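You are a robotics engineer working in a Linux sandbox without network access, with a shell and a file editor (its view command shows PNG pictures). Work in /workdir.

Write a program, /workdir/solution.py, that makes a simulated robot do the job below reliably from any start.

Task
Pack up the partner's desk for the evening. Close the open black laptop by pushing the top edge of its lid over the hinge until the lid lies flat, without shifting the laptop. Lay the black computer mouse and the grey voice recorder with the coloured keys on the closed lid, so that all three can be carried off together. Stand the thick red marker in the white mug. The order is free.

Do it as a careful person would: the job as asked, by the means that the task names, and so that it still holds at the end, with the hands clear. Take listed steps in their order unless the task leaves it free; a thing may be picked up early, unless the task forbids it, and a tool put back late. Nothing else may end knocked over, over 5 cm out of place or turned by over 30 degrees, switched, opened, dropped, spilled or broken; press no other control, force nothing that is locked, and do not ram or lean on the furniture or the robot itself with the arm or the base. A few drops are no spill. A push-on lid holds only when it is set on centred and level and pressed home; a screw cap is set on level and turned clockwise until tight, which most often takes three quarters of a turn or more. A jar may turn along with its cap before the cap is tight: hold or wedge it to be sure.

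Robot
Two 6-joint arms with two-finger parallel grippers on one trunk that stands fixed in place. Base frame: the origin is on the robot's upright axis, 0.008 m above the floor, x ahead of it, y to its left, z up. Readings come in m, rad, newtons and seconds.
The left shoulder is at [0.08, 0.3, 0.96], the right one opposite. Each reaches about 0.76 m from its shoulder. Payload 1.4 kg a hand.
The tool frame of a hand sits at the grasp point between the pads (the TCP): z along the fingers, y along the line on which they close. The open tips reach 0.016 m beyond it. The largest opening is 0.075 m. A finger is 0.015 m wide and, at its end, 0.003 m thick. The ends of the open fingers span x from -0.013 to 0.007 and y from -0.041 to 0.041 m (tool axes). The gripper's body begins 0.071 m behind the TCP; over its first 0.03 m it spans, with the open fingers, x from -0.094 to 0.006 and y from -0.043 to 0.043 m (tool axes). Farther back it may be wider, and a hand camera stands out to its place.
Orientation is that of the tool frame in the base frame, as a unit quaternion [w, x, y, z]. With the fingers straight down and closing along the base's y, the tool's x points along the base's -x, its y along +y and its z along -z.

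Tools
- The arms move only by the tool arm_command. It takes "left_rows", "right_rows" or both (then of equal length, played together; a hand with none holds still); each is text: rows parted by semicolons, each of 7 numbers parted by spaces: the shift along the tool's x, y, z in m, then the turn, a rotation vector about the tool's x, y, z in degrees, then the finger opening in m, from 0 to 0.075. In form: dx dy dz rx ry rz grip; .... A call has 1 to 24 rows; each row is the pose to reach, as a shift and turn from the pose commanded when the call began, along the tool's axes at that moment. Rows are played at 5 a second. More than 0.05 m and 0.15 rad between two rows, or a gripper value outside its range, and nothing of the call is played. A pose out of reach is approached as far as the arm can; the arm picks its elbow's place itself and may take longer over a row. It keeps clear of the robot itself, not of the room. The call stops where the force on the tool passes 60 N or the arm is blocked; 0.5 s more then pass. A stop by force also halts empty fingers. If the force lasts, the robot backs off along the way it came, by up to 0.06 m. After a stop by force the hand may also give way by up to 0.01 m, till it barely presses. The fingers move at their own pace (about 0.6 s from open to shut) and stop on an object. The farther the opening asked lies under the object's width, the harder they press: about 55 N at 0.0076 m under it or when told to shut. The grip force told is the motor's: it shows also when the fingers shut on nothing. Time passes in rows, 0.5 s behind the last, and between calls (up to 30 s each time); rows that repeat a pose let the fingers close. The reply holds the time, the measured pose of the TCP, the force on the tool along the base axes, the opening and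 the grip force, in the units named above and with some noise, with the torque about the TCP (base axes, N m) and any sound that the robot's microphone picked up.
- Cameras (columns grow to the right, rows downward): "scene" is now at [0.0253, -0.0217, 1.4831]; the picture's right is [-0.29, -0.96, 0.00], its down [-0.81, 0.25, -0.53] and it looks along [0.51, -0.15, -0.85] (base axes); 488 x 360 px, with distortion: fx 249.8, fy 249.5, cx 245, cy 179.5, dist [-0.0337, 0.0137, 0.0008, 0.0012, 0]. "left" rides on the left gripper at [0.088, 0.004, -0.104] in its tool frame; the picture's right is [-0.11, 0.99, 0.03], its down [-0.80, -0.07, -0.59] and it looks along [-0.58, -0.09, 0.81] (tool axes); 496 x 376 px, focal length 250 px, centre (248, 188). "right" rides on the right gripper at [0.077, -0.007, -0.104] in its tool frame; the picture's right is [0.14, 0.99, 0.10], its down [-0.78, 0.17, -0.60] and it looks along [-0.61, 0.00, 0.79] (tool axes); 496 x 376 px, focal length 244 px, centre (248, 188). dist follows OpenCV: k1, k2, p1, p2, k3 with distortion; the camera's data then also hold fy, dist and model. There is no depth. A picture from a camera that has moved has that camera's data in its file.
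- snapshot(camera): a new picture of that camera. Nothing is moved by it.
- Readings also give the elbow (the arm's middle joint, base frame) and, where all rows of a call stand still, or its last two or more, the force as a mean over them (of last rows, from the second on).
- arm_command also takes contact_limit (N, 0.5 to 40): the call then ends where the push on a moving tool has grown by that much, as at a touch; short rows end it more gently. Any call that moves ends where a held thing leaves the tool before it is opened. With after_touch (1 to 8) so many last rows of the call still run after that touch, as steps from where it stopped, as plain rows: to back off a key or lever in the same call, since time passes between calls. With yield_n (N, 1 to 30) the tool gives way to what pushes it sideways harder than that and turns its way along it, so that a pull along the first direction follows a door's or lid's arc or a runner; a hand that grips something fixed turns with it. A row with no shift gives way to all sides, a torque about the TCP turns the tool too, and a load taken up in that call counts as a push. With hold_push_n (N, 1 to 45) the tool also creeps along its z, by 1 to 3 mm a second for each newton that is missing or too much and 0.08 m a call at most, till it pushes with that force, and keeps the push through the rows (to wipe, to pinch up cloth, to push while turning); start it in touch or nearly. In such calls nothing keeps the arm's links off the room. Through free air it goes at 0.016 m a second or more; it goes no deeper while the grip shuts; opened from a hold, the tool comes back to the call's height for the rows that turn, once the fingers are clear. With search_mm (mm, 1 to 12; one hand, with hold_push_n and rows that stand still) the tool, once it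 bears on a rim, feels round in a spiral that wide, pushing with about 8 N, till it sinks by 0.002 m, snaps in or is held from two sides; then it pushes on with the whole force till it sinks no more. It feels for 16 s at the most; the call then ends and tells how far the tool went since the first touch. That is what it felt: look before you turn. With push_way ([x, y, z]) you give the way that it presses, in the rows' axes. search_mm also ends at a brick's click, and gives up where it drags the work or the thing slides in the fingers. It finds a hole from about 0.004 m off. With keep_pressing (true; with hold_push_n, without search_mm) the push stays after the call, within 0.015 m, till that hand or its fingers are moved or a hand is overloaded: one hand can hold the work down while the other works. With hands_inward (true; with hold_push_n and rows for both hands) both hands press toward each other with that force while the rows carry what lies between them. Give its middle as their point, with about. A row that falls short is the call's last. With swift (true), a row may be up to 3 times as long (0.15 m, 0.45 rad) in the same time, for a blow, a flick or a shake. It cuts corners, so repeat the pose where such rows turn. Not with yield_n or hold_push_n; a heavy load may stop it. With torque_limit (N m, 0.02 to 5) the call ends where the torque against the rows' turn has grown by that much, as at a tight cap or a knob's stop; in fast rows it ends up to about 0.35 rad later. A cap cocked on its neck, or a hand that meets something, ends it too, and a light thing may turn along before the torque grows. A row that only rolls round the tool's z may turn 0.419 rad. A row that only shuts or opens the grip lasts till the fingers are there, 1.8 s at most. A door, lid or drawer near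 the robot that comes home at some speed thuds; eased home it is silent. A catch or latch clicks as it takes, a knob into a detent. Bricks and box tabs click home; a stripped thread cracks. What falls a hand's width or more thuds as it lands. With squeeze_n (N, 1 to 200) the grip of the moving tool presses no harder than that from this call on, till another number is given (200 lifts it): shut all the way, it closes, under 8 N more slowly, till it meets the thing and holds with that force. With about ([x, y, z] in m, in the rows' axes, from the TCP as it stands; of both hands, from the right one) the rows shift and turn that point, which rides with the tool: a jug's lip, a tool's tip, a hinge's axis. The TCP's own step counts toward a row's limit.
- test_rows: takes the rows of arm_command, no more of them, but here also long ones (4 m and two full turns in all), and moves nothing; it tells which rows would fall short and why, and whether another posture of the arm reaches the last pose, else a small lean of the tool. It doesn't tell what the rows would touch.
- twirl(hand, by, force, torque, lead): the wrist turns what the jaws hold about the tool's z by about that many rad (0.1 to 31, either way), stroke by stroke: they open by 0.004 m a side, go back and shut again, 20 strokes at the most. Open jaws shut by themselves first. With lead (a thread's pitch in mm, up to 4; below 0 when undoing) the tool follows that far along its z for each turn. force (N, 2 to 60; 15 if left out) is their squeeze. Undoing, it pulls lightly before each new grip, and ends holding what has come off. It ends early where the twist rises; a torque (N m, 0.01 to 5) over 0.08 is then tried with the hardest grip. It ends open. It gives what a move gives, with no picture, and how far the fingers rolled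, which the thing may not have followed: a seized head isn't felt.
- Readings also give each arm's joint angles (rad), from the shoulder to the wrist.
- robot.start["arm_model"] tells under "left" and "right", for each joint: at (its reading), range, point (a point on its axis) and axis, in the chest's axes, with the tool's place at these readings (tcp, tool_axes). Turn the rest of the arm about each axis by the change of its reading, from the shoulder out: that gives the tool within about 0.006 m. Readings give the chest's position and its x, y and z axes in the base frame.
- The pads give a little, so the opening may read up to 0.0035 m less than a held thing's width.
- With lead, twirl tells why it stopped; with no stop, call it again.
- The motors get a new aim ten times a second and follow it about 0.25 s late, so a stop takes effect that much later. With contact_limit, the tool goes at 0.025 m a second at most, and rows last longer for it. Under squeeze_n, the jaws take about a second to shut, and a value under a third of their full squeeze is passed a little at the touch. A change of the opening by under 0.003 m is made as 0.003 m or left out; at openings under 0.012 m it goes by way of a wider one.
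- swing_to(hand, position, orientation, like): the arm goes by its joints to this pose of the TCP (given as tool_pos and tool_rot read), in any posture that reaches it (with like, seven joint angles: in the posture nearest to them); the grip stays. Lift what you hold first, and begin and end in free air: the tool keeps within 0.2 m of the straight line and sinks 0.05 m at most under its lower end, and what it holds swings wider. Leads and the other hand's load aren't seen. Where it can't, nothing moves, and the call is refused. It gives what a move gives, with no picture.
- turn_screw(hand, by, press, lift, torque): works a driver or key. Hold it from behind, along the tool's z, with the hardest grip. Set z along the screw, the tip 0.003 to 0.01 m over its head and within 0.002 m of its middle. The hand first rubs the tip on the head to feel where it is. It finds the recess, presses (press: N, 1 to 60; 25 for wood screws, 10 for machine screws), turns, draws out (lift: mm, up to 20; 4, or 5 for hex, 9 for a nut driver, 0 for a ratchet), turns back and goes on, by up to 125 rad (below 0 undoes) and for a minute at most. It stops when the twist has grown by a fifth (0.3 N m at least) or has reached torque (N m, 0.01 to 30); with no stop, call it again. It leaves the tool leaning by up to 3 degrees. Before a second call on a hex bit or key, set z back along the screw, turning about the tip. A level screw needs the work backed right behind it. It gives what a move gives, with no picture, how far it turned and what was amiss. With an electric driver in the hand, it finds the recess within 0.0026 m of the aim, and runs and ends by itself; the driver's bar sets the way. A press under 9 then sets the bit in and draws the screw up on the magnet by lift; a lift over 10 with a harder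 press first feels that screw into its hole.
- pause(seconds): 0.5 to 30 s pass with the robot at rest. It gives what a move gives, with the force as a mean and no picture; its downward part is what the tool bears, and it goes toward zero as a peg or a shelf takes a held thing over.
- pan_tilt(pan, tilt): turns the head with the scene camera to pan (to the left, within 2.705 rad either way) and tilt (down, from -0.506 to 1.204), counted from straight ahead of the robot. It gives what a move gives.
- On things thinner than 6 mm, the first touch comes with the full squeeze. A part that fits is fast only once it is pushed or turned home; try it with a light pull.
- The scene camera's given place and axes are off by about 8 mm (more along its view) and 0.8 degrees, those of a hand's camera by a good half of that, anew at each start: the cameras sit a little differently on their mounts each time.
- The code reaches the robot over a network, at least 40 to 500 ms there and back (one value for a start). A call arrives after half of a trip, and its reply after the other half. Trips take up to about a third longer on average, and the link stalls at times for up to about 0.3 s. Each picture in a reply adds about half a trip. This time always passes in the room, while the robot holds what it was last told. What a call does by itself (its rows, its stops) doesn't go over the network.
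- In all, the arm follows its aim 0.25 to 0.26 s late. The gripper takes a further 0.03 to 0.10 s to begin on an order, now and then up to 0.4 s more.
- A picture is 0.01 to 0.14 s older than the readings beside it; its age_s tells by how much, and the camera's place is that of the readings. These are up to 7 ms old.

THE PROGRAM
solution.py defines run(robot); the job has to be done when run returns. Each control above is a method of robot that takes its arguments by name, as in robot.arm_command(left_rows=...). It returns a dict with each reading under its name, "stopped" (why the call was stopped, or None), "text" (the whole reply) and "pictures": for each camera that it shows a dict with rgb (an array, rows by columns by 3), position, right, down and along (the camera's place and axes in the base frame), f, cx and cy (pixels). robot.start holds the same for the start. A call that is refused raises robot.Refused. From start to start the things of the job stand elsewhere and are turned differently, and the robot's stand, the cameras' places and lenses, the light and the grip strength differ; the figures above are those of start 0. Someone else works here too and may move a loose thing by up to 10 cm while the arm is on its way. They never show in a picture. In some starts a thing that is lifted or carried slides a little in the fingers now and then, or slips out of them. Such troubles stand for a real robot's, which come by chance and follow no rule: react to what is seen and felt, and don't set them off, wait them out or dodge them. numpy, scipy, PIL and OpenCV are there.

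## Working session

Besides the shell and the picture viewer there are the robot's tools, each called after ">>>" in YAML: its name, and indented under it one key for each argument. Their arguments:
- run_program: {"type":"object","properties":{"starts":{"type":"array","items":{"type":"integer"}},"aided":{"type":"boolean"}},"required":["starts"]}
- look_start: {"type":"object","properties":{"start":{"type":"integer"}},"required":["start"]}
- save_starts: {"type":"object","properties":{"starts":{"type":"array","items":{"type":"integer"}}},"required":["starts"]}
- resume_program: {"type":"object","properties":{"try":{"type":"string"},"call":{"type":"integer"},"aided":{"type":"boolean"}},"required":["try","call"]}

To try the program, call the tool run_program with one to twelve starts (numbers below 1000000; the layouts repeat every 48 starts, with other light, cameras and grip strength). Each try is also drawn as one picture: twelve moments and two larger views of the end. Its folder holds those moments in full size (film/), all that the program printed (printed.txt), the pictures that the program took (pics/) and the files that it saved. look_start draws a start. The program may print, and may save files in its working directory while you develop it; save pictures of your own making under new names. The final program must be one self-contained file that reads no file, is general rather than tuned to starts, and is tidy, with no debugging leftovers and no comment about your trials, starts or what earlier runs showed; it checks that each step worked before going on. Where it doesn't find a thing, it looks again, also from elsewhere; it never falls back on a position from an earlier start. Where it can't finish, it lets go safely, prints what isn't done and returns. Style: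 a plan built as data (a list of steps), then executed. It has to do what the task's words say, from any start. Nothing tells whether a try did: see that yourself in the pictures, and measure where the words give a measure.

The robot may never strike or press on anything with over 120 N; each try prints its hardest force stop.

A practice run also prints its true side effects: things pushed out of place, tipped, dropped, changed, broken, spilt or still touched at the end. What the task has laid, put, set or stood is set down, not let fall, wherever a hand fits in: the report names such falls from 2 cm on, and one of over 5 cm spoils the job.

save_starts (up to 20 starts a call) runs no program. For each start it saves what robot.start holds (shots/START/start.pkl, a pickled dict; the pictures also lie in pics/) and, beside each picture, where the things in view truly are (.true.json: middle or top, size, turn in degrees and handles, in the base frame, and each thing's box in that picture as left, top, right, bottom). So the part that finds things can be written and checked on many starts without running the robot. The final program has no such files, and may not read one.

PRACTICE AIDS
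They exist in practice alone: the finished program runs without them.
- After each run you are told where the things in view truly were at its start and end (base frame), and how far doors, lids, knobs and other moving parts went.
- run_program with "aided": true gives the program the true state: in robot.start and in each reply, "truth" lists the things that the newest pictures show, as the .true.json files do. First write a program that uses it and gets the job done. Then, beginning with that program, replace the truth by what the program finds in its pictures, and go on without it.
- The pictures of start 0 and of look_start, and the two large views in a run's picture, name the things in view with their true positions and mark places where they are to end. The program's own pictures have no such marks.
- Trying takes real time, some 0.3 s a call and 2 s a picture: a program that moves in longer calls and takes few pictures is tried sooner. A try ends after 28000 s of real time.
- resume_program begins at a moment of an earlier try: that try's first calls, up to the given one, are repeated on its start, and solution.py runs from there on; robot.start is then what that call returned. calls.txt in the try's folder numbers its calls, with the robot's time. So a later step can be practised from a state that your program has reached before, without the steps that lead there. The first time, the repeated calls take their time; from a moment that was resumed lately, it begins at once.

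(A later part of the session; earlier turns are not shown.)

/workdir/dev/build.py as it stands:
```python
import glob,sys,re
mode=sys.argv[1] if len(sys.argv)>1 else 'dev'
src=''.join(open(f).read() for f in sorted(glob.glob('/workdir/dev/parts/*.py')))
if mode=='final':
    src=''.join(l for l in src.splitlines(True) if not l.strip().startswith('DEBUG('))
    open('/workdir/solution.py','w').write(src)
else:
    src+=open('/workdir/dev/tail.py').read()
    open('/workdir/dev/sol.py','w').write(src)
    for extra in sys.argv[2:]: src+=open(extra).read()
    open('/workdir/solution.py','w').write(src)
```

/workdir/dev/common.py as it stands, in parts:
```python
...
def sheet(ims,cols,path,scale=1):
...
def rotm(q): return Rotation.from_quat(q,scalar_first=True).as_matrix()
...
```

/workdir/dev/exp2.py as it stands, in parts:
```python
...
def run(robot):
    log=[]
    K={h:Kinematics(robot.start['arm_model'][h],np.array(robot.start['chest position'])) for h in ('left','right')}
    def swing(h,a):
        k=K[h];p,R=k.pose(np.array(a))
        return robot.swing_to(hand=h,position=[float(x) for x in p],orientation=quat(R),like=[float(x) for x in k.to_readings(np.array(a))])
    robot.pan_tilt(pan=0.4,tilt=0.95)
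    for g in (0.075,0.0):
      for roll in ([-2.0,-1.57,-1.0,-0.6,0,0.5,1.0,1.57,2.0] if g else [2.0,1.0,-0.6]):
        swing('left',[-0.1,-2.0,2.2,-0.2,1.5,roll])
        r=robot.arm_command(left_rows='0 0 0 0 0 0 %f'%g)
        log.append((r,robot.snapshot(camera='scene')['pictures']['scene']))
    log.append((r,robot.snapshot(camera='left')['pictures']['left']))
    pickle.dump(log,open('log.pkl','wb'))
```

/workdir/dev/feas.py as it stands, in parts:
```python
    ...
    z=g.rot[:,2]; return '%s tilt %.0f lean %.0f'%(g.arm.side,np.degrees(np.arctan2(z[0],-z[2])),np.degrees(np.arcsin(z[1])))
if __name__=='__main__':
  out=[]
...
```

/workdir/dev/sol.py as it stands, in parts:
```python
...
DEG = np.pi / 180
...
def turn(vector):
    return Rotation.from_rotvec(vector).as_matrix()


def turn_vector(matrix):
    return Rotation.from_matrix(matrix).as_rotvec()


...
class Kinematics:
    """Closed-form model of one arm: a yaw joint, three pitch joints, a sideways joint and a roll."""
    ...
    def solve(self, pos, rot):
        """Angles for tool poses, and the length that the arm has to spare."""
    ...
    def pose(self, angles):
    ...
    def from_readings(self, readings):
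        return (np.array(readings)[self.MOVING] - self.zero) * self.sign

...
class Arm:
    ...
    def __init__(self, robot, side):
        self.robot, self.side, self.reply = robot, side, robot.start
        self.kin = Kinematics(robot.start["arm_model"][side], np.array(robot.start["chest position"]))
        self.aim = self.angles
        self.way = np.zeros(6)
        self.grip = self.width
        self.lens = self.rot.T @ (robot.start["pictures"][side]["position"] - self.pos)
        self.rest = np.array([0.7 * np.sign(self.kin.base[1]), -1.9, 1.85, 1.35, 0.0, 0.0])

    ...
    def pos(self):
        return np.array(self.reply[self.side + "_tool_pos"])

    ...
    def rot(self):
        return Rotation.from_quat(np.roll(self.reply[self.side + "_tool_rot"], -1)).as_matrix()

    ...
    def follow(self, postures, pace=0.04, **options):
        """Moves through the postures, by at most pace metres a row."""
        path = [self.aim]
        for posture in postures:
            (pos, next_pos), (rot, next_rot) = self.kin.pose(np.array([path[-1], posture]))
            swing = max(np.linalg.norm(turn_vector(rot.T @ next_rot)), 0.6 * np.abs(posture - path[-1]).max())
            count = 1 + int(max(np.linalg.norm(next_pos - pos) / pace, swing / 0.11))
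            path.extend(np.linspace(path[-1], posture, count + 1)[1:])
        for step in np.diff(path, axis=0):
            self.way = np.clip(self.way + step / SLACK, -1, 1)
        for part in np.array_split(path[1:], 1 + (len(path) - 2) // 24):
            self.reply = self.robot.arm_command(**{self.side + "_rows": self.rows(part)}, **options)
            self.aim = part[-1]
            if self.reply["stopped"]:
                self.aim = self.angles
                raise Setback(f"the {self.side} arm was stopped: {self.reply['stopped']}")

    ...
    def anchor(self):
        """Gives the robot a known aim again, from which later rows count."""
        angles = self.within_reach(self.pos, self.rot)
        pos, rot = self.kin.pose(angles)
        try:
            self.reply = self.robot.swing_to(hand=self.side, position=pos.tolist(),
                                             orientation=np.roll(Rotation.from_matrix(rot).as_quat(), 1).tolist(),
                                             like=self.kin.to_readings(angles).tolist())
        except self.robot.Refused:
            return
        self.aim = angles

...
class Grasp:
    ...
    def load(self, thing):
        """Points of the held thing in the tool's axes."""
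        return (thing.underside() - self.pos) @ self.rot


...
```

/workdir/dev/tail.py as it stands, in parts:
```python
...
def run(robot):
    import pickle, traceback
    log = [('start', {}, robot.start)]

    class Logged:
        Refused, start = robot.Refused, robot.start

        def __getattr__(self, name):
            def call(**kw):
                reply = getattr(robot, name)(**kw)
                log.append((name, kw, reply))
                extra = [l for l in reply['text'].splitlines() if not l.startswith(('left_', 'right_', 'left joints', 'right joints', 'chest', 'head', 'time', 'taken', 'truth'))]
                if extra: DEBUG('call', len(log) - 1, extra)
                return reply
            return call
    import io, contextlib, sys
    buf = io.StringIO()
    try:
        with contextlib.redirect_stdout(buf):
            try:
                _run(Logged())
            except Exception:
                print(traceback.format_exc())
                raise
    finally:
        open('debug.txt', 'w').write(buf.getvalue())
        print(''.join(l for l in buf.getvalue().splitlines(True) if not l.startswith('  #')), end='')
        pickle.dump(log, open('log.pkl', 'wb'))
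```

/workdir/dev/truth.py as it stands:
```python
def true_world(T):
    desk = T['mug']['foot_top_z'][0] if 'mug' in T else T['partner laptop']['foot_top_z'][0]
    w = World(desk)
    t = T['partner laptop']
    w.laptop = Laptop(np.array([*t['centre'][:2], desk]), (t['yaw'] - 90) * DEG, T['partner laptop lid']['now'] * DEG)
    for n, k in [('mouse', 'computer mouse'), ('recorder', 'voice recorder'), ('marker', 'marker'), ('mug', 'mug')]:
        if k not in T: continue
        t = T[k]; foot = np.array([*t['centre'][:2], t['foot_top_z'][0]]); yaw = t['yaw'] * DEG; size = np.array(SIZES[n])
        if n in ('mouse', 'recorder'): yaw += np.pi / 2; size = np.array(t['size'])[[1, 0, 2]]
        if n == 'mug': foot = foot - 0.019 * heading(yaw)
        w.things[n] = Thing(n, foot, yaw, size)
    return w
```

```bash
cd /workdir/dev; sed -i "s/'taken', 'truth'))/'taken', 'truth', 'stops so'))/" tail.py; sed -i "s/                print(traceback.format_exc())/                print(traceback.format_exc()[-900:])/; /^                raise$/d" tail.py; sed -i "s/self.grip = self.width/self.grip = OPEN/" parts/20_arm.py; python3 build.py; cat > stiff.py <<'E'
from common import *
from sol import *
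import glob,sys
def replay(path):
    log=pickle.load(open(path,'rb')); d=log[0][2]
    K={h:Kinematics(d['arm_model'][h],np.array(d['chest position'])) for h in ('left','right')}; cmd={}
    for i,(n,kw,r) in enumerate(log):
        if n=='swing_to': cmd[kw['hand']]=(np.array(kw['position']),rotm(kw['orientation']))
        if n=='arm_command':
            h='left' if 'left_rows' in kw else 'right'; v=np.array(kw[h+'_rows'].split(';')[-1].split(),float)
            p,R=cmd[h]; cmd[h]=(p+R@v[:3],R@turn(v[3:6]*DEG))
            if r['stopped']: cmd[h]=(np.array(r[h+'_tool_pos']),rotm(r[h+'_tool_rot'])); continue
            k=K[h]; q=k.from_readings(r[h+'_joint angles']); a=k.solve(*cmd[h])[0]
            p0,R0=k.pose(q); ps,Rs=k.pose(q+1e-5*np.eye(6)); J=np.c_[(ps-p0),turn_vector(Rs@R0.T)]/1e-5
            yield i,h,a-q,-J@np.r_[r[h+'_force'],r[h+'_moment']],J,r
if __name__=='__main__':
  for f in sorted(glob.glob('/workdir/runs/006_start[246]/log.pkl')):
    for hh in ('left','right'):
        X=np.array([(l,t) for i,h,l,t,J,r in replay(f) if h==hh])
        print(f[-16:-8],hh,' '.join('%.0f(%.2f,%.2f)'%(np.polyfit(X[:,0,j],X[:,1,j],1)[0],np.corrcoef(X[:,0,j],X[:,1,j])[0,1],np.abs(X[:,0,j]).max()) for j in range(6)))
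    for i,h,l,t,J,r in replay(f):
        if 10<i<23 and h=='right': print('   ',i,np.round(l*1000).astype(int),np.round(t,2))
E
python3 stiff.py
```

```text
6_start2 left 64(0.22,0.01) 59(0.66,0.04) 76(0.63,0.04) 25(0.46,0.07) 2(0.11,0.05) 14(0.36,0.01)
6_start2 right 33(0.36,0.02) 52(0.69,0.08) 83(0.57,0.03) 9(0.17,0.08) 14(0.67,0.06) 16(0.43,0.02)
    11 [  8  14  -2 -76  -9   6] [-0.22 -1.67 -3.94 -3.9  -0.28  0.7 ]
    12 [  7  -1  -5 -45  -4   7] [ 0.78  2.11  2.67  1.87 -0.12 -0.36]
    13 [  7  18  -2 -50   0   4] [-0.41 -1.3  -3.77 -3.8   0.18  0.67]
    14 [  6  14  11 -46   5   4] [ 0.94  1.92  2.02  1.27 -0.25 -0.23]
    15 [  7  18  -3 -20  11   5] [-0.36  0.09 -1.26 -1.4   0.33  0.24]
    16 [  2  28 -23  15   5   4] [-0.11  0.05 -2.37 -2.34  0.46  0.43]
    17 [ 2 26 -5 16  9 -2] [-0.57  0.07 -1.46 -1.31  0.52  0.27]
    18 [ 2 28 -6 20  9 -2] [ 0.26  1.76  1.56  0.88 -0.03 -0.11]
    19 [ 2 25 -8 23  9 -2] [-0.09  0.8  -0.75 -0.85  0.38  0.18]
    20 [ 2 26 -8 25  9 -2] [ 0.23  0.36 -0.92 -0.86  0.29  0.17]
    21 [ 2 26 -8 23  9 -2] [-0.9   1.28 -0.62 -0.91  0.64  0.13]
    22 [ 2 31 -8 20  9 -3] [-0.5   1.21 -0.78 -1.03  0.52  0.16]
6_start4 left 18(0.18,0.01) 47(0.58,0.03) 18(0.18,0.07) 16(0.22,0.03) -2(-0.10,0.02) 7(0.34,0.02)
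6_start4 right 77(0.97,0.04) 52(0.92,0.09) 29(0.57,0.10) 6(0.83,0.38) 11(0.90,0.08) 8(0.73,0.02)
    11 [  4   7  32 121  -8  -3] [ 0.16  0.39  1.16  1.09 -0.07  0.  ]
    12 [ 15   4  26 173 -43   9] [ 1.26  1.34  2.37  2.18 -0.26  0.03]
    13 [ 28  20  36 223 -54  12] [ 2.55  1.39  1.54  1.13 -0.65  0.14]
    14 [ 35  54  50 312 -71  21] [ 3.14  3.8   4.41  3.22 -0.87  0.23]
    15 [ 41  89  99 384 -84  22] [ 2.99  6.89  6.57  3.77 -1.01  0.27]
    19 [   4  -58   69 -115   14    3] [ 0.1  -0.71 -0.01  0.6  -0.05  0.09]
    22 [-9 -6 -1 -3 -7  1] [-0.25  1.12  2.52  1.69  0.07  0.04]
6_start6 left 45(0.30,0.01) 31(0.41,0.03) 84(0.73,0.03) 16(0.26,0.05) -1(-0.02,0.01) 13(0.32,0.01)
6_start6 right 58(0.63,0.03) 43(0.58,0.05) 67(0.53,0.03) -0(-0.00,0.05) 12(0.72,0.05) 17(0.53,0.01)
    11 [ 27   1   8  20 -39   4] [ 3.43  1.49  2.35  1.93 -0.77  0.12]
    12 [ 25  19 -27  53 -54  10] [ 1.31 -0.56 -1.   -0.8  -0.53  0.25]
    13 [ 21  15  -2  31 -49   6] [ 2.42  1.6   2.06  1.49 -0.55  0.05]
    14 [ 21  24 -13  31 -39   4] [ 0.89 -0.65 -1.47 -1.33 -0.44  0.29]
    15 [ 18  14  11   7 -26   4] [ 0.34 -0.63 -1.46 -1.35 -0.21  0.14]
    16 [ 14  23  -8  18 -16   1] [ 0.36  0.17 -0.77 -1.03 -0.05  0.11]
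    17 [14 25  9 -4 -9  1] [-0.06  0.15 -1.28 -1.68  0.16  0.08]
    18 [10 22  4  0  0 -1] [ 0.95  1.26  0.17 -0.61  0.06  0.03]
    19 [  9  25   9 -10   0  -1] [ 0.09  1.51  0.74 -0.06  0.27 -0.06]
    20 [  9  26  12 -13   0  -1] [ 0.5   1.63  0.78 -0.05  0.2  -0.05]
    21 [  9  33  16 -23   0  -1] [ 1.29  2.9   1.61  0.18  0.11 -0.01]
    22 [ 10  40  16 -33   7  -1] [ 0.56  2.56  0.68 -0.79  0.36 -0.12]
```

View /workdir/runs/006_start6/film.png

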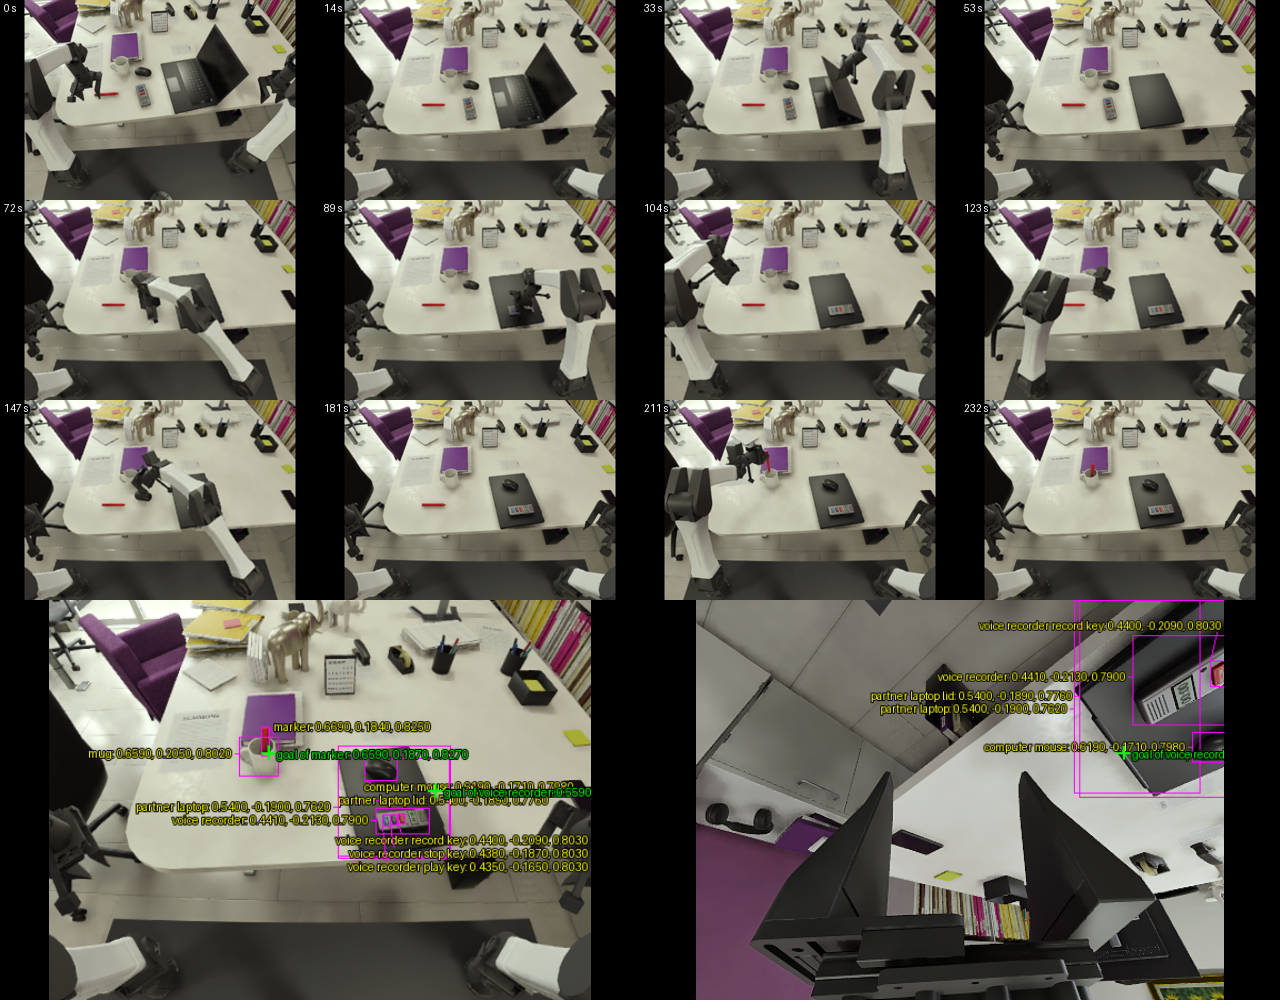

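```bash
cd /workdir/dev; cat > force.py <<'E'
from stiff import *
KP=np.array([80,80,80,10,10,10.]); B=np.array([0.0045,0.013,0.012,0.007,0.006,0.006])*KP
f=sys.argv[1]
for i,h,l,t,J,r in replay(f+'/log.pkl'):
    if int(sys.argv[2])<=i<=int(sys.argv[3]):
        R=rotm(r[h+'_tool_rot']); Jp=J[:,:3]+np.cross(J[:,3:],R@[0,0,0.0])
        F=np.linalg.lstsq(Jp/B[:,None],KP*l/B,rcond=None)[0]
        T={t['name']:t for t in r.get('truth',[])}
        print(i,h,'push',np.round(F,1),'res',np.round((KP*l-Jp@F)/B,1),'pos',r[h+'_tool_pos'],'pitch %.0f'%np.degrees(np.arcsin(-R[2,2])),T.get('partner laptop lid',{}).get('now'),T.get('partner laptop lid',{}).get('handles'),T.get('partner laptop',{}).get('tilt'))
E
python3 force.py ../runs/006_start4 9 16;python3 force.py ../runs/006_start6 11 22;python3 force.py ../runs/006_start2 10 16; ls ../runs/006_start4/film; python3 -c "
from common import *
import glob
fs=sorted(glob.glob('/workdir/runs/006_start4/film/*.png'))
sheet([cv2.imread(f)[:,:,::-1] for f in [fs[2],fs[3],fs[-2],fs[-1]]],2,'/tmp/a.png',1.3)"
```

```text
9 right push [ 1.4  0.2 -1.1] res [ 0.4  0.7 -1.4  0.1  0.1 -0.7] pos [0.7279, -0.2555, 1.0709] pitch 23 101.5 [[0.703, -0.181, 1.007]] 0
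10 right push [-0.6  0.1 -0.6] res [ 0.1  0.1 -0.2  0.  -0.2 -1. ] pos [0.7328, -0.2544, 1.0363] pitch 23 101.5 [[0.703, -0.181, 1.007]] 0
11 right push [-5.2  0.  -2.3] res [ 0.1 -0.5  1.  -0.1 -0.2 -0.9] pos [0.71, -0.2544, 1.0434] pitch 27 101.5 [[0.702, -0.183, 1.007]] 0
12 right push [-7.9  2.  -2.1] res [-0.9 -0.3  0.4 -0.  -0.6 -0.3] pos [0.6695, -0.2636, 1.0452] pitch 36 101.4 [[0.67, -0.195, 1.009]] 1
13 right push [-8.4  2.9 -4.2] res [ 0.8 -0.1  0.3 -0.   0.3 -0.5] pos [0.6331, -0.2686, 1.0418] pitch 44 101.4 [[0.638, -0.202, 1.009]] 1
14 right push [-10.    3.7  -8.7] res [ 1.2  0.5 -0.4  0.   0.6 -0. ] pos [0.6127, -0.2692, 1.0391] pitch 48 101.4 [[0.62, -0.204, 1.01]] 1
15 right push [ -9.8   4.1 -15.1] res [ 2.  -0.2  1.2 -0.1  0.9 -0.7] pos [0.6059, -0.2669, 1.0333] pitch 49 101.3 [[0.616, -0.204, 1.01]] 1
11 right push [ 0.6  3.9 -2.1] res [ 0.5 -0.9 -0.1 -0.1  0.1 -0.8] pos [0.5585, -0.3517, 0.9973] pitch 55 98.1 [[0.564, -0.341, 1.006]] 0
12 right push [-1.6  3.9 -0.5] res [ 0.2  1.3 -2.8  0.2  0.1 -0. ] pos [0.555, -0.306, 0.9945] pitch 57 85.7 [[0.556, -0.291, 1.008]] 0
13 right push [-1.   3.6 -0.7] res [-0.3  0.9 -0.6 -0.  -0.3 -0.7] pos [0.5494, -0.256, 0.9866] pitch 58 71.3 [[0.547, -0.235, 0.996]] 0
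14 right push [-1.3  3.3 -1.5] res [-0.1  1.2 -1.7  0.  -0.2 -0.7] pos [0.5442, -0.2115, 0.9646] pitch 58 57.5 [[0.539, -0.185, 0.972]] 0
15 right push [-0.5  3.  -2. ] res [-0.2  0.1  0.3 -0.1 -0.2 -0.4] pos [0.5388, -0.1715, 0.9334] pitch 59 43.3 [[0.532, -0.142, 0.935]] 0
16 right push [-1.1  2.  -1.9] res [-0.1  0.9 -1.3  0.1 -0.1 -0.3] pos [0.5353, -0.1404, 0.8936] pitch 59 29.3 [[0.527, -0.108, 0.89]] 0
17 right push [-0.3  2.4 -2.9] res [-0.3  0.6  0.1 -0.  -0.2 -0.2] pos [0.5335, -0.1221, 0.8543] pitch 60 17.2 [[0.524, -0.089, 0.845]] 0
18 right push [-0.5  1.6 -2.6] res [-0.1  0.5 -0.4 -0.  -0.1 -0.2] pos [0.5321, -0.112, 0.806] pitch 60 3.1 [[0.523, -0.079, 0.788]] 0
19 right push [-0.1  1.8 -2.8] res [-0.4  0.7  0.2 -0.1 -0.3 -0.3] pos [0.5322, -0.1115, 0.7995] pitch 60 1.3 [[0.523, -0.079, 0.781]] 0
20 right push [ 0.   1.9 -2.9] res [-0.4  0.7  0.4 -0.1 -0.3 -0.3] pos [0.5322, -0.1111, 0.7951] pitch 60 -0.0 [[0.523, -0.079, 0.775]] 0
21 right push [ 0.4  2.2 -3.5] res [-0.8  1.1  0.8 -0.1 -0.6 -0.4] pos [0.5323, -0.111, 0.7947] pitch 60 -0.0 [[0.523, -0.079, 0.775]] 0
22 right push [ 0.7  2.5 -4.4] res [-0.8  1.2  0.6 -0.1 -0.5 -0.2] pos [0.5322, -0.111, 0.7943] pitch 60 -0.0 [[0.523, -0.079, 0.775]] 0
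10 right push [ 2.9  1.  -2.5] res [ 1.1  0.3 -1.5 -0.1  0.4 -1.1] pos [0.49, -0.292, 0.9954] pitch 78 103.4 [[0.493, -0.255, 1.004]] 0
11 right push [ 3.7  1.1 -2.2] res [ 0.3 -0.  -0.2 -0.3  0.  -1.3] pos [0.5443, -0.2816, 1.0021] pitch 74 89.7 [[0.547, -0.245, 1.01]] 0
12 right push [ 2.3  0.7 -0.5] res [ 0.7 -0.4 -0.2 -0.   0.4 -0.3] pos [0.6001, -0.2714, 0.9832] pitch 63 73.9 [[0.609, -0.234, 1.001]] 0
13 right push [ 3.7  1.  -2.3] res [ 0.2  0.1 -0.4 -0.1  0.1 -0.7] pos [0.6451, -0.2625, 0.9698] pitch 56 60.8 [[0.658, -0.225, 0.98]] 0
14 right push [ 4.3  1.  -2.7] res [ 0.2 -0.4  0.6 -0.1  0.1 -0.6] pos [0.6868, -0.2542, 0.9378] pitch 49 46.5 [[0.704, -0.216, 0.946]] 0
15 right push [ 3.9  0.8 -3. ] res [ 0.6 -0.2 -0.7  0.2  0.4  0.2] pos [0.7186, -0.2476, 0.8994] pitch 44 32.8 [[0.738, -0.21, 0.903]] 0
16 right push [ 1.4  0.4 -2.1] res [ 0.   1.  -2.5  0.4  0.1  1. ] pos [0.7407, -0.2431, 0.8565] pitch 41 19.5 [[0.762, -0.205, 0.855]] 0
00_0s.png
01_12s.png
02_25s.png
03_44s.png
04_56s.png
05_67s.png
06_83s.png
07_95s.png
08_117s.png
09_141s.png
10_155s.png
11_166s.png
```

View /tmp/a.png

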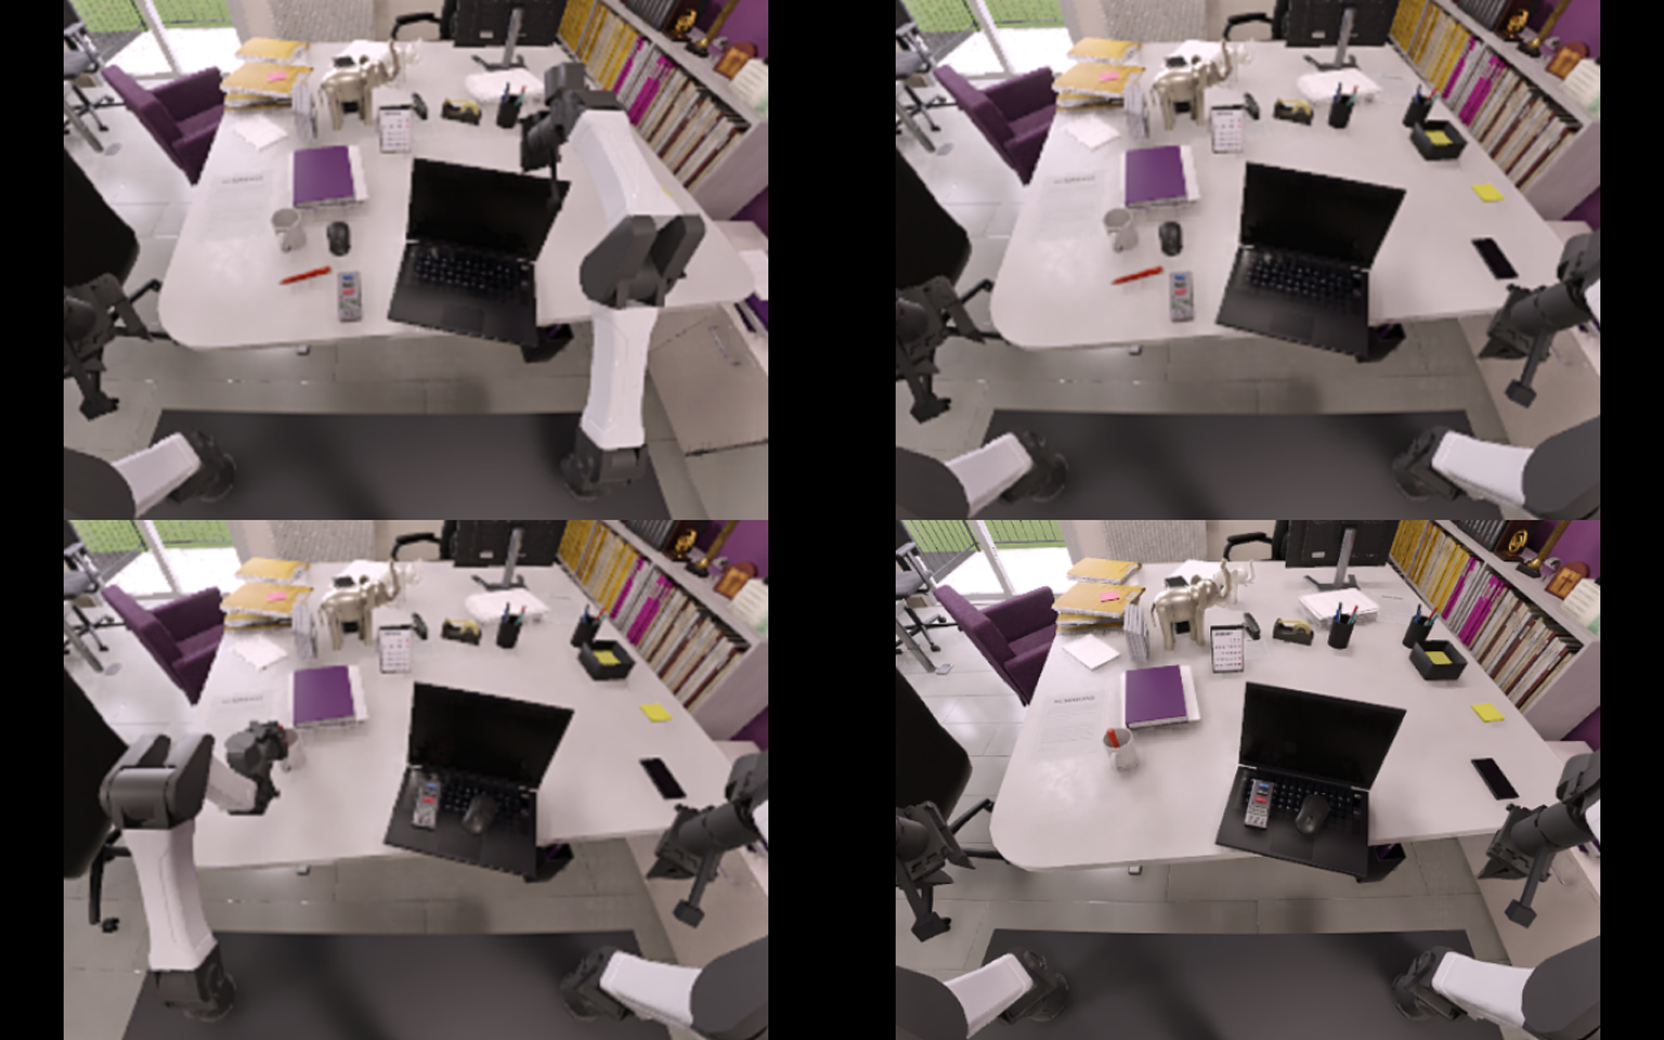

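```bash
cd /workdir/dev; ls -la . parts; cat parts/10_geometry.py parts/20_arm.py
```

```text
.:
total 104
drwxr-xr-x 3 agent agent  4096 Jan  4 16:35 .
drwxr-xr-x 7 agent agent  4096 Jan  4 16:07 ..
-rw-r--r-- 1 agent agent   502 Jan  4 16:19 build.py
-rw-r--r-- 1 agent agent  2333 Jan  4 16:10 common.py
-rw-r--r-- 1 agent agent  2704 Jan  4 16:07 exp1.py
-rw-r--r-- 1 agent agent   971 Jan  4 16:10 exp2.py
-rw-r--r-- 1 agent agent   852 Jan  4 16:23 eyes_truth.py
-rw-r--r-- 1 agent agent  1336 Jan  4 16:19 feas.py
-rw-r--r-- 1 agent agent   663 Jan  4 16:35 force.py
-rw-r--r-- 1 agent agent  4252 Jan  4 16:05 kin.py
drwxr-xr-x 2 agent agent  4096 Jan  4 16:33 parts
-rw-r--r-- 1 agent agent   886 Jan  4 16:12 shape.py
-rw-r--r-- 1 agent agent 37877 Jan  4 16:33 sol.py
-rw-r--r-- 1 agent agent  1404 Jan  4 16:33 stiff.py
-rw-r--r-- 1 agent agent  1204 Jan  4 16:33 tail.py
-rw-r--r-- 1 agent agent   767 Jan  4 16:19 truth.py

parts:
total 52
drwxr-xr-x 2 agent agent  4096 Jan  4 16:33 .
drwxr-xr-x 3 agent agent  4096 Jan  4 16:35 ..
-rw-r--r-- 1 agent agent  5307 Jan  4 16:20 10_geometry.py
-rw-r--r-- 1 agent agent  7251 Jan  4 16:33 20_arm.py
-rw-r--r-- 1 agent agent  3453 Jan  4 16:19 30_world.py
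-rw-r--r-- 1 agent agent 14971 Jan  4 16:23 50_planning.py
-rw-r--r-- 1 agent agent  5691 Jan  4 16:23 60_steps.py
"""Packs up the desk: shuts the laptop, lays the mouse and the recorder on it, stands the marker in the mug."""

import itertools
from dataclasses import dataclass, field, replace

import cv2
import numpy as np
from scipy import ndimage
from scipy.spatial.transform import Rotation

UP = np.array([0.0, 0.0, 1.0])
DEG = np.pi / 180


class Setback(Exception):
    """A step did not go as meant; it may be tried again after a new look."""


# ---------------------------------------------------------------- geometry


def unit(v):
    v = np.asarray(v, float)
    return v / np.maximum(np.linalg.norm(v, axis=-1, keepdims=True), 1e-12)


def dot(a, b):
    return np.sum(a * b, axis=-1)


def wrap(angle, period=2 * np.pi):
    return (angle + period / 2) % period - period / 2


def heading(angle):
    angle = np.asarray(angle, float)
    return np.stack([np.cos(angle), np.sin(angle), np.zeros_like(angle)], axis=-1)


def turn(vector):
    return Rotation.from_rotvec(vector).as_matrix()


def turn_vector(matrix):
    return Rotation.from_matrix(matrix).as_rotvec()


def frame(yaw):
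    """Upright axes whose x points along the heading."""
    x = heading(yaw)
    return np.stack([x, np.cross(UP, x), np.broadcast_to(UP, x.shape)], axis=-1)


def carry(points, pos, rot):
    """Points given in the frames (pos, rot), in the base frame."""
    return points @ np.swapaxes(rot, -1, -2) + pos[..., None, :]


def grid(*axes):
    return np.array(list(itertools.product(*axes)), float)


def shortfall(value, least, ample):
    """A cost: nothing above ample, rising to one at least, and prohibitive below that."""
    return np.where(value < least, np.inf, np.clip((ample - value) / (ample - least), 0, 1) ** 2)


class Kinematics:
    """Closed-form model of one arm: a yaw joint, three pitch joints, a sideways joint and a roll."""

    MOVING = [0, 1, 3, 4, 5, 6]

    def __init__(self, model, chest):
        point = np.array(model["point"])[self.MOVING] + chest
        axis = np.array(model["axis"])[self.MOVING]
        tcp, rot = np.array(model["tcp"]) + chest, np.array(model["tool_axes"]).T
        wrist = point[5] + axis[5] * dot(point[4] - point[5], axis[5])
        self.base = np.array([point[0, 0], point[0, 1], point[1, 2]])
        self.offset = np.linalg.norm(point[1] - self.base)
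        self.links = [np.linalg.norm(b - a) for a, b in zip(point[1:4], [point[2], point[3], wrist])]
        self.wrist_in_tool = rot.T @ (wrist - tcp)
        angles = self.solve(tcp, rot)[0]
        across = heading(angles[0] + np.pi / 2)
        own_axes = [UP, across, across, across, unit(np.cross(across, rot[:, 2])), rot[:, 2]]
        self.sign = np.sign(dot(axis, np.array(own_axes)))
        self.zero = np.array(model["at"])[self.MOVING] - self.sign * angles
        ends = (np.array(model["range"])[self.MOVING] - self.zero[:, None]) * self.sign[:, None]
        self.low, self.high = ends.min(axis=1), ends.max(axis=1)

    def solve(self, pos, rot):
        """Angles for tool poses, and the length that the arm has to spare."""
        upper, fore, neck = self.links
        wrist = pos + rot @ self.wrist_in_tool - self.base
        yaw = np.arctan2(wrist[..., 1], wrist[..., 0])
        out, across = heading(yaw), heading(yaw + np.pi / 2)
        z = rot[..., 2]
        side = -np.arcsin(np.clip(dot(z, across), -1, 1))
        pitch = np.arctan2(-z[..., 2], dot(z, out))
        side_axis = unit(np.cross(across, z))
        roll = np.arctan2(-dot(side_axis, rot[..., 1]), dot(side_axis, rot[..., 0]))
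        r = np.hypot(wrist[..., 0], wrist[..., 1]) - self.offset - neck * np.cos(pitch)
        h = wrist[..., 2] + neck * np.sin(pitch)
        span = np.hypot(r, h)
        elbow = np.arccos(np.clip((span ** 2 - upper ** 2 - fore ** 2) / (2 * upper * fore), -1, 1))
        shoulder = -np.arctan2(h, r) - np.arctan2(fore * np.sin(elbow), upper + fore * np.cos(elbow))
        angles = np.stack([yaw, shoulder, elbow, wrap(pitch - shoulder - elbow), side, roll], axis=-1)
        return angles, upper + fore - span

    def chain(self, angles):
        """Shoulder, elbow, last pitch joint and wrist point."""
        out = heading(angles[..., 0])
        points = [self.base + self.offset * out]
        pitches = np.cumsum(angles[..., 1:4], axis=-1)
        for k, length in enumerate(self.links):
            pitch = pitches[..., k, None]
            points.append(points[-1] + length * (np.cos(pitch) * out - np.sin(pitch) * UP))
        return np.stack(points, axis=-2)

    def pose(self, angles):
        chain = self.chain(angles)
        neck = unit(chain[..., 3, :] - chain[..., 2, :])
        across = heading(angles[..., 0] + np.pi / 2)
        side, roll = angles[..., 4, None], angles[..., 5, None]
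        z = np.cos(side) * neck - np.sin(side) * across
        side_axis = np.cross(across, neck)
        x = np.cos(roll) * side_axis + np.sin(roll) * np.cross(z, side_axis)
        rot = np.stack([x, np.cross(z, x), z], axis=-1)
        return chain[..., 3, :] - rot @ self.wrist_in_tool, rot

    def from_readings(self, readings):
        return (np.array(readings)[self.MOVING] - self.zero) * self.sign

    def to_readings(self, angles):
        readings = np.zeros(7)
        readings[self.MOVING] = self.zero + self.sign * angles
        return readings


# ---------------------------------------------------------------- the arms

OPEN = 0.075
TIP = np.array([0.0, 0.0, 0.016])
FINGERS_DOWN = np.diag([-1.0, 1.0, -1.0])
FINGER_FRONT = 0.006
# Sections of a finger from its tip to its root: z, the x of its back, its thickness.
FINGER = np.array([[0.016, -0.006, 0.003], [0.0, -0.015, 0.007], [-0.02, -0.032, 0.012],
                   [-0.038, -0.058, 0.02], [-0.052, -0.094, 0.024], [-0.071, -0.094, 0.024]])
# The part of each joint's friction that is taken up in advance when the joint reverses (rad).
SLACK = np.array([0.003, 0.008, 0.008, 0.004, 0.004, 0.004])


def finger_points(opening, sections=FINGER):
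    return np.vstack([grid(np.linspace(back, FINGER_FRONT, 2 + int(-back / 0.035)),
                           [-opening / 2 - thickness, opening / 2 + thickness], [z])
                      for z, back, thickness in sections])


class Arm:
    """One arm: its readings, the pose it was last told to take, its shape and its moves."""

    def __init__(self, robot, side):
        self.robot, self.side, self.reply = robot, side, robot.start
        self.kin = Kinematics(robot.start["arm_model"][side], np.array(robot.start["chest position"]))
        self.aim = self.angles
        self.way = np.zeros(6)
        self.grip = OPEN
        self.lens = self.rot.T @ (robot.start["pictures"][side]["position"] - self.pos)
        self.rest = np.array([0.7 * np.sign(self.kin.base[1]), -1.9, 1.85, 1.35, 0.0, 0.0])

    @property
    def pos(self):
        return np.array(self.reply[self.side + "_tool_pos"])

    @property
    def rot(self):
        return Rotation.from_quat(np.roll(self.reply[self.side + "_tool_rot"], -1)).as_matrix()

    @property
    def width(self):
        return self.reply[self.side + "_width"]

    @property
    def angles(self):
        return self.kin.solve(self.pos, self.rot)[0]

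    def spheres(self, angles, opening):
        """Middles and radii of spheres that cover the fingers, hand, camera, wrist and forearm."""
        pos, rot = self.kin.pose(angles)
        _, elbow, knuckle, wrist = np.moveaxis(self.kin.chain(angles), -2, 0)
        motor = np.array([self.kin.wrist_in_tool[0], 0.0, -0.12])
        camera = self.lens + [0.005, 0.0, -0.008]
        crest = wrist - 0.04 * np.cross(heading(angles[..., 0] + np.pi / 2), unit(wrist - knuckle))
        forearm = [elbow + share * (knuckle - elbow) for share in (0.25, 0.5, 0.75, 1.0)]
        parts = [(carry(finger_points(opening), pos, rot), 0.0),
                 (carry(grid([-0.09, -0.044, 0.002], [-0.04, 0.0, 0.04], [-0.075, -0.1]), pos, rot), 0.004),
                 (carry(np.linspace(motor, camera, 6)[2:5], pos, rot), 0.005),
                 (carry(camera[None], pos, rot), 0.016),
                 (carry(motor[None], pos, rot), 0.032),
                 (np.stack([wrist, crest] + forearm, axis=-2), 0.04)]
        return (np.concatenate([points for points, _ in parts], axis=-2),
                np.concatenate([np.full(points.shape[-2], radius) for points, radius in parts]))

    def strain(self, pos, rot):
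        """Angles for tool poses, and a cost that grows toward the ends of the reach and of the joints."""
        angles, spare = self.kin.solve(pos, rot)
        room = np.minimum(angles - self.kin.low, self.kin.high - angles)
        room[..., 4] -= 0.2
        return angles, 2 * shortfall(spare, 0.002, 0.025) + 2 * shortfall(room.min(axis=-1), 0.05, 0.25)

    def within_reach(self, pos, rot):
        """Angles for tool poses, each drawn in toward the shoulder as far as it needs."""
        for _ in range(3):
            angles, spare = self.kin.solve(pos, rot)
            pos = pos - heading(angles[..., 0]) * np.maximum(0.001 - spare, 0)[..., None]
        return np.clip(self.kin.solve(pos, rot)[0], self.kin.low + 0.02, self.kin.high - 0.02)

    def rows(self, postures):
        start, axes = self.kin.pose(self.aim)
        pos, rot = self.kin.pose(postures)
        table = np.column_stack([(pos - start) @ axes, turn_vector(axes.T @ rot) / DEG, np.full(len(pos), self.grip)])
        return "; ".join(" ".join(f"{value:.5f}" for value in row) for row in table)

    def follow(self, postures, pace=0.04, **options):
        """Moves through the postures, by at most pace metres a row."""
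        path = [self.aim]
        for posture in postures:
            (pos, next_pos), (rot, next_rot) = self.kin.pose(np.array([path[-1], posture]))
            swing = max(np.linalg.norm(turn_vector(rot.T @ next_rot)), 0.6 * np.abs(posture - path[-1]).max())
            count = 1 + int(max(np.linalg.norm(next_pos - pos) / pace, swing / 0.11))
            path.extend(np.linspace(path[-1], posture, count + 1)[1:])
        for step in np.diff(path, axis=0):
            self.way = np.clip(self.way + step / SLACK, -1, 1)
        for part in np.array_split(path[1:], 1 + (len(path) - 2) // 24):
            self.reply = self.robot.arm_command(**{self.side + "_rows": self.rows(part)}, **options)
            self.aim = part[-1]
            if self.reply["stopped"]:
                self.aim = self.angles
                raise Setback(f"the {self.side} arm was stopped: {self.reply['stopped']}")

    def glide(self, shift, pace=0.02):
        """Moves in a straight line."""
        pos, rot = self.kin.pose(self.aim)
        shares = np.linspace(0, 1, 2 + int(np.linalg.norm(shift) / pace))[1:]
        self.follow([self.within_reach(pos + share * shift, rot) for share in shares])

    def settle(self, pos, rot, tolerance=0.002, rounds=4):
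        """Brings the measured pose to a pose nearby, against sag and friction."""
        goal = self.within_reach(pos, rot)
        pos, rot = self.kin.pose(goal)
        for _ in range(rounds):
            if np.linalg.norm(pos - self.pos) < tolerance and np.linalg.norm(turn_vector(rot.T @ self.rot)) < 0.02:
                return
            miss = goal - self.angles
            step = np.where(np.abs(miss) > 0.0015, miss + SLACK * (np.sign(miss) - self.way), 0.0)
            self.follow([self.within_reach(*self.kin.pose(self.aim + step))], pace=0.015)

    def set_grip(self, opening, **options):
        self.grip = opening
        self.follow([self.aim] * 3, **options)

    def anchor(self):
        """Gives the robot a known aim again, from which later rows count."""
        angles = self.within_reach(self.pos, self.rot)
        pos, rot = self.kin.pose(angles)
        try:
            self.reply = self.robot.swing_to(hand=self.side, position=pos.tolist(),
                                             orientation=np.roll(Rotation.from_matrix(rot).as_quat(), 1).tolist(),
                                             like=self.kin.to_readings(angles).tolist())
        except self.robot.Refused:
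            return
        self.aim = angles

    def sink(self, depth):
        """Goes down step by step until the tool stops following; tells whether it did."""
        step, stalled = 0.005, 0
        self.glide(-2 * step * UP)
        for _ in range(int(depth / step) + 2):
            height = self.pos[2]
            self.glide(-step * UP)
            stalled = stalled + 1 if height - self.pos[2] < 0.3 * step else 0
            if stalled == 2:
                return True
        return False
```

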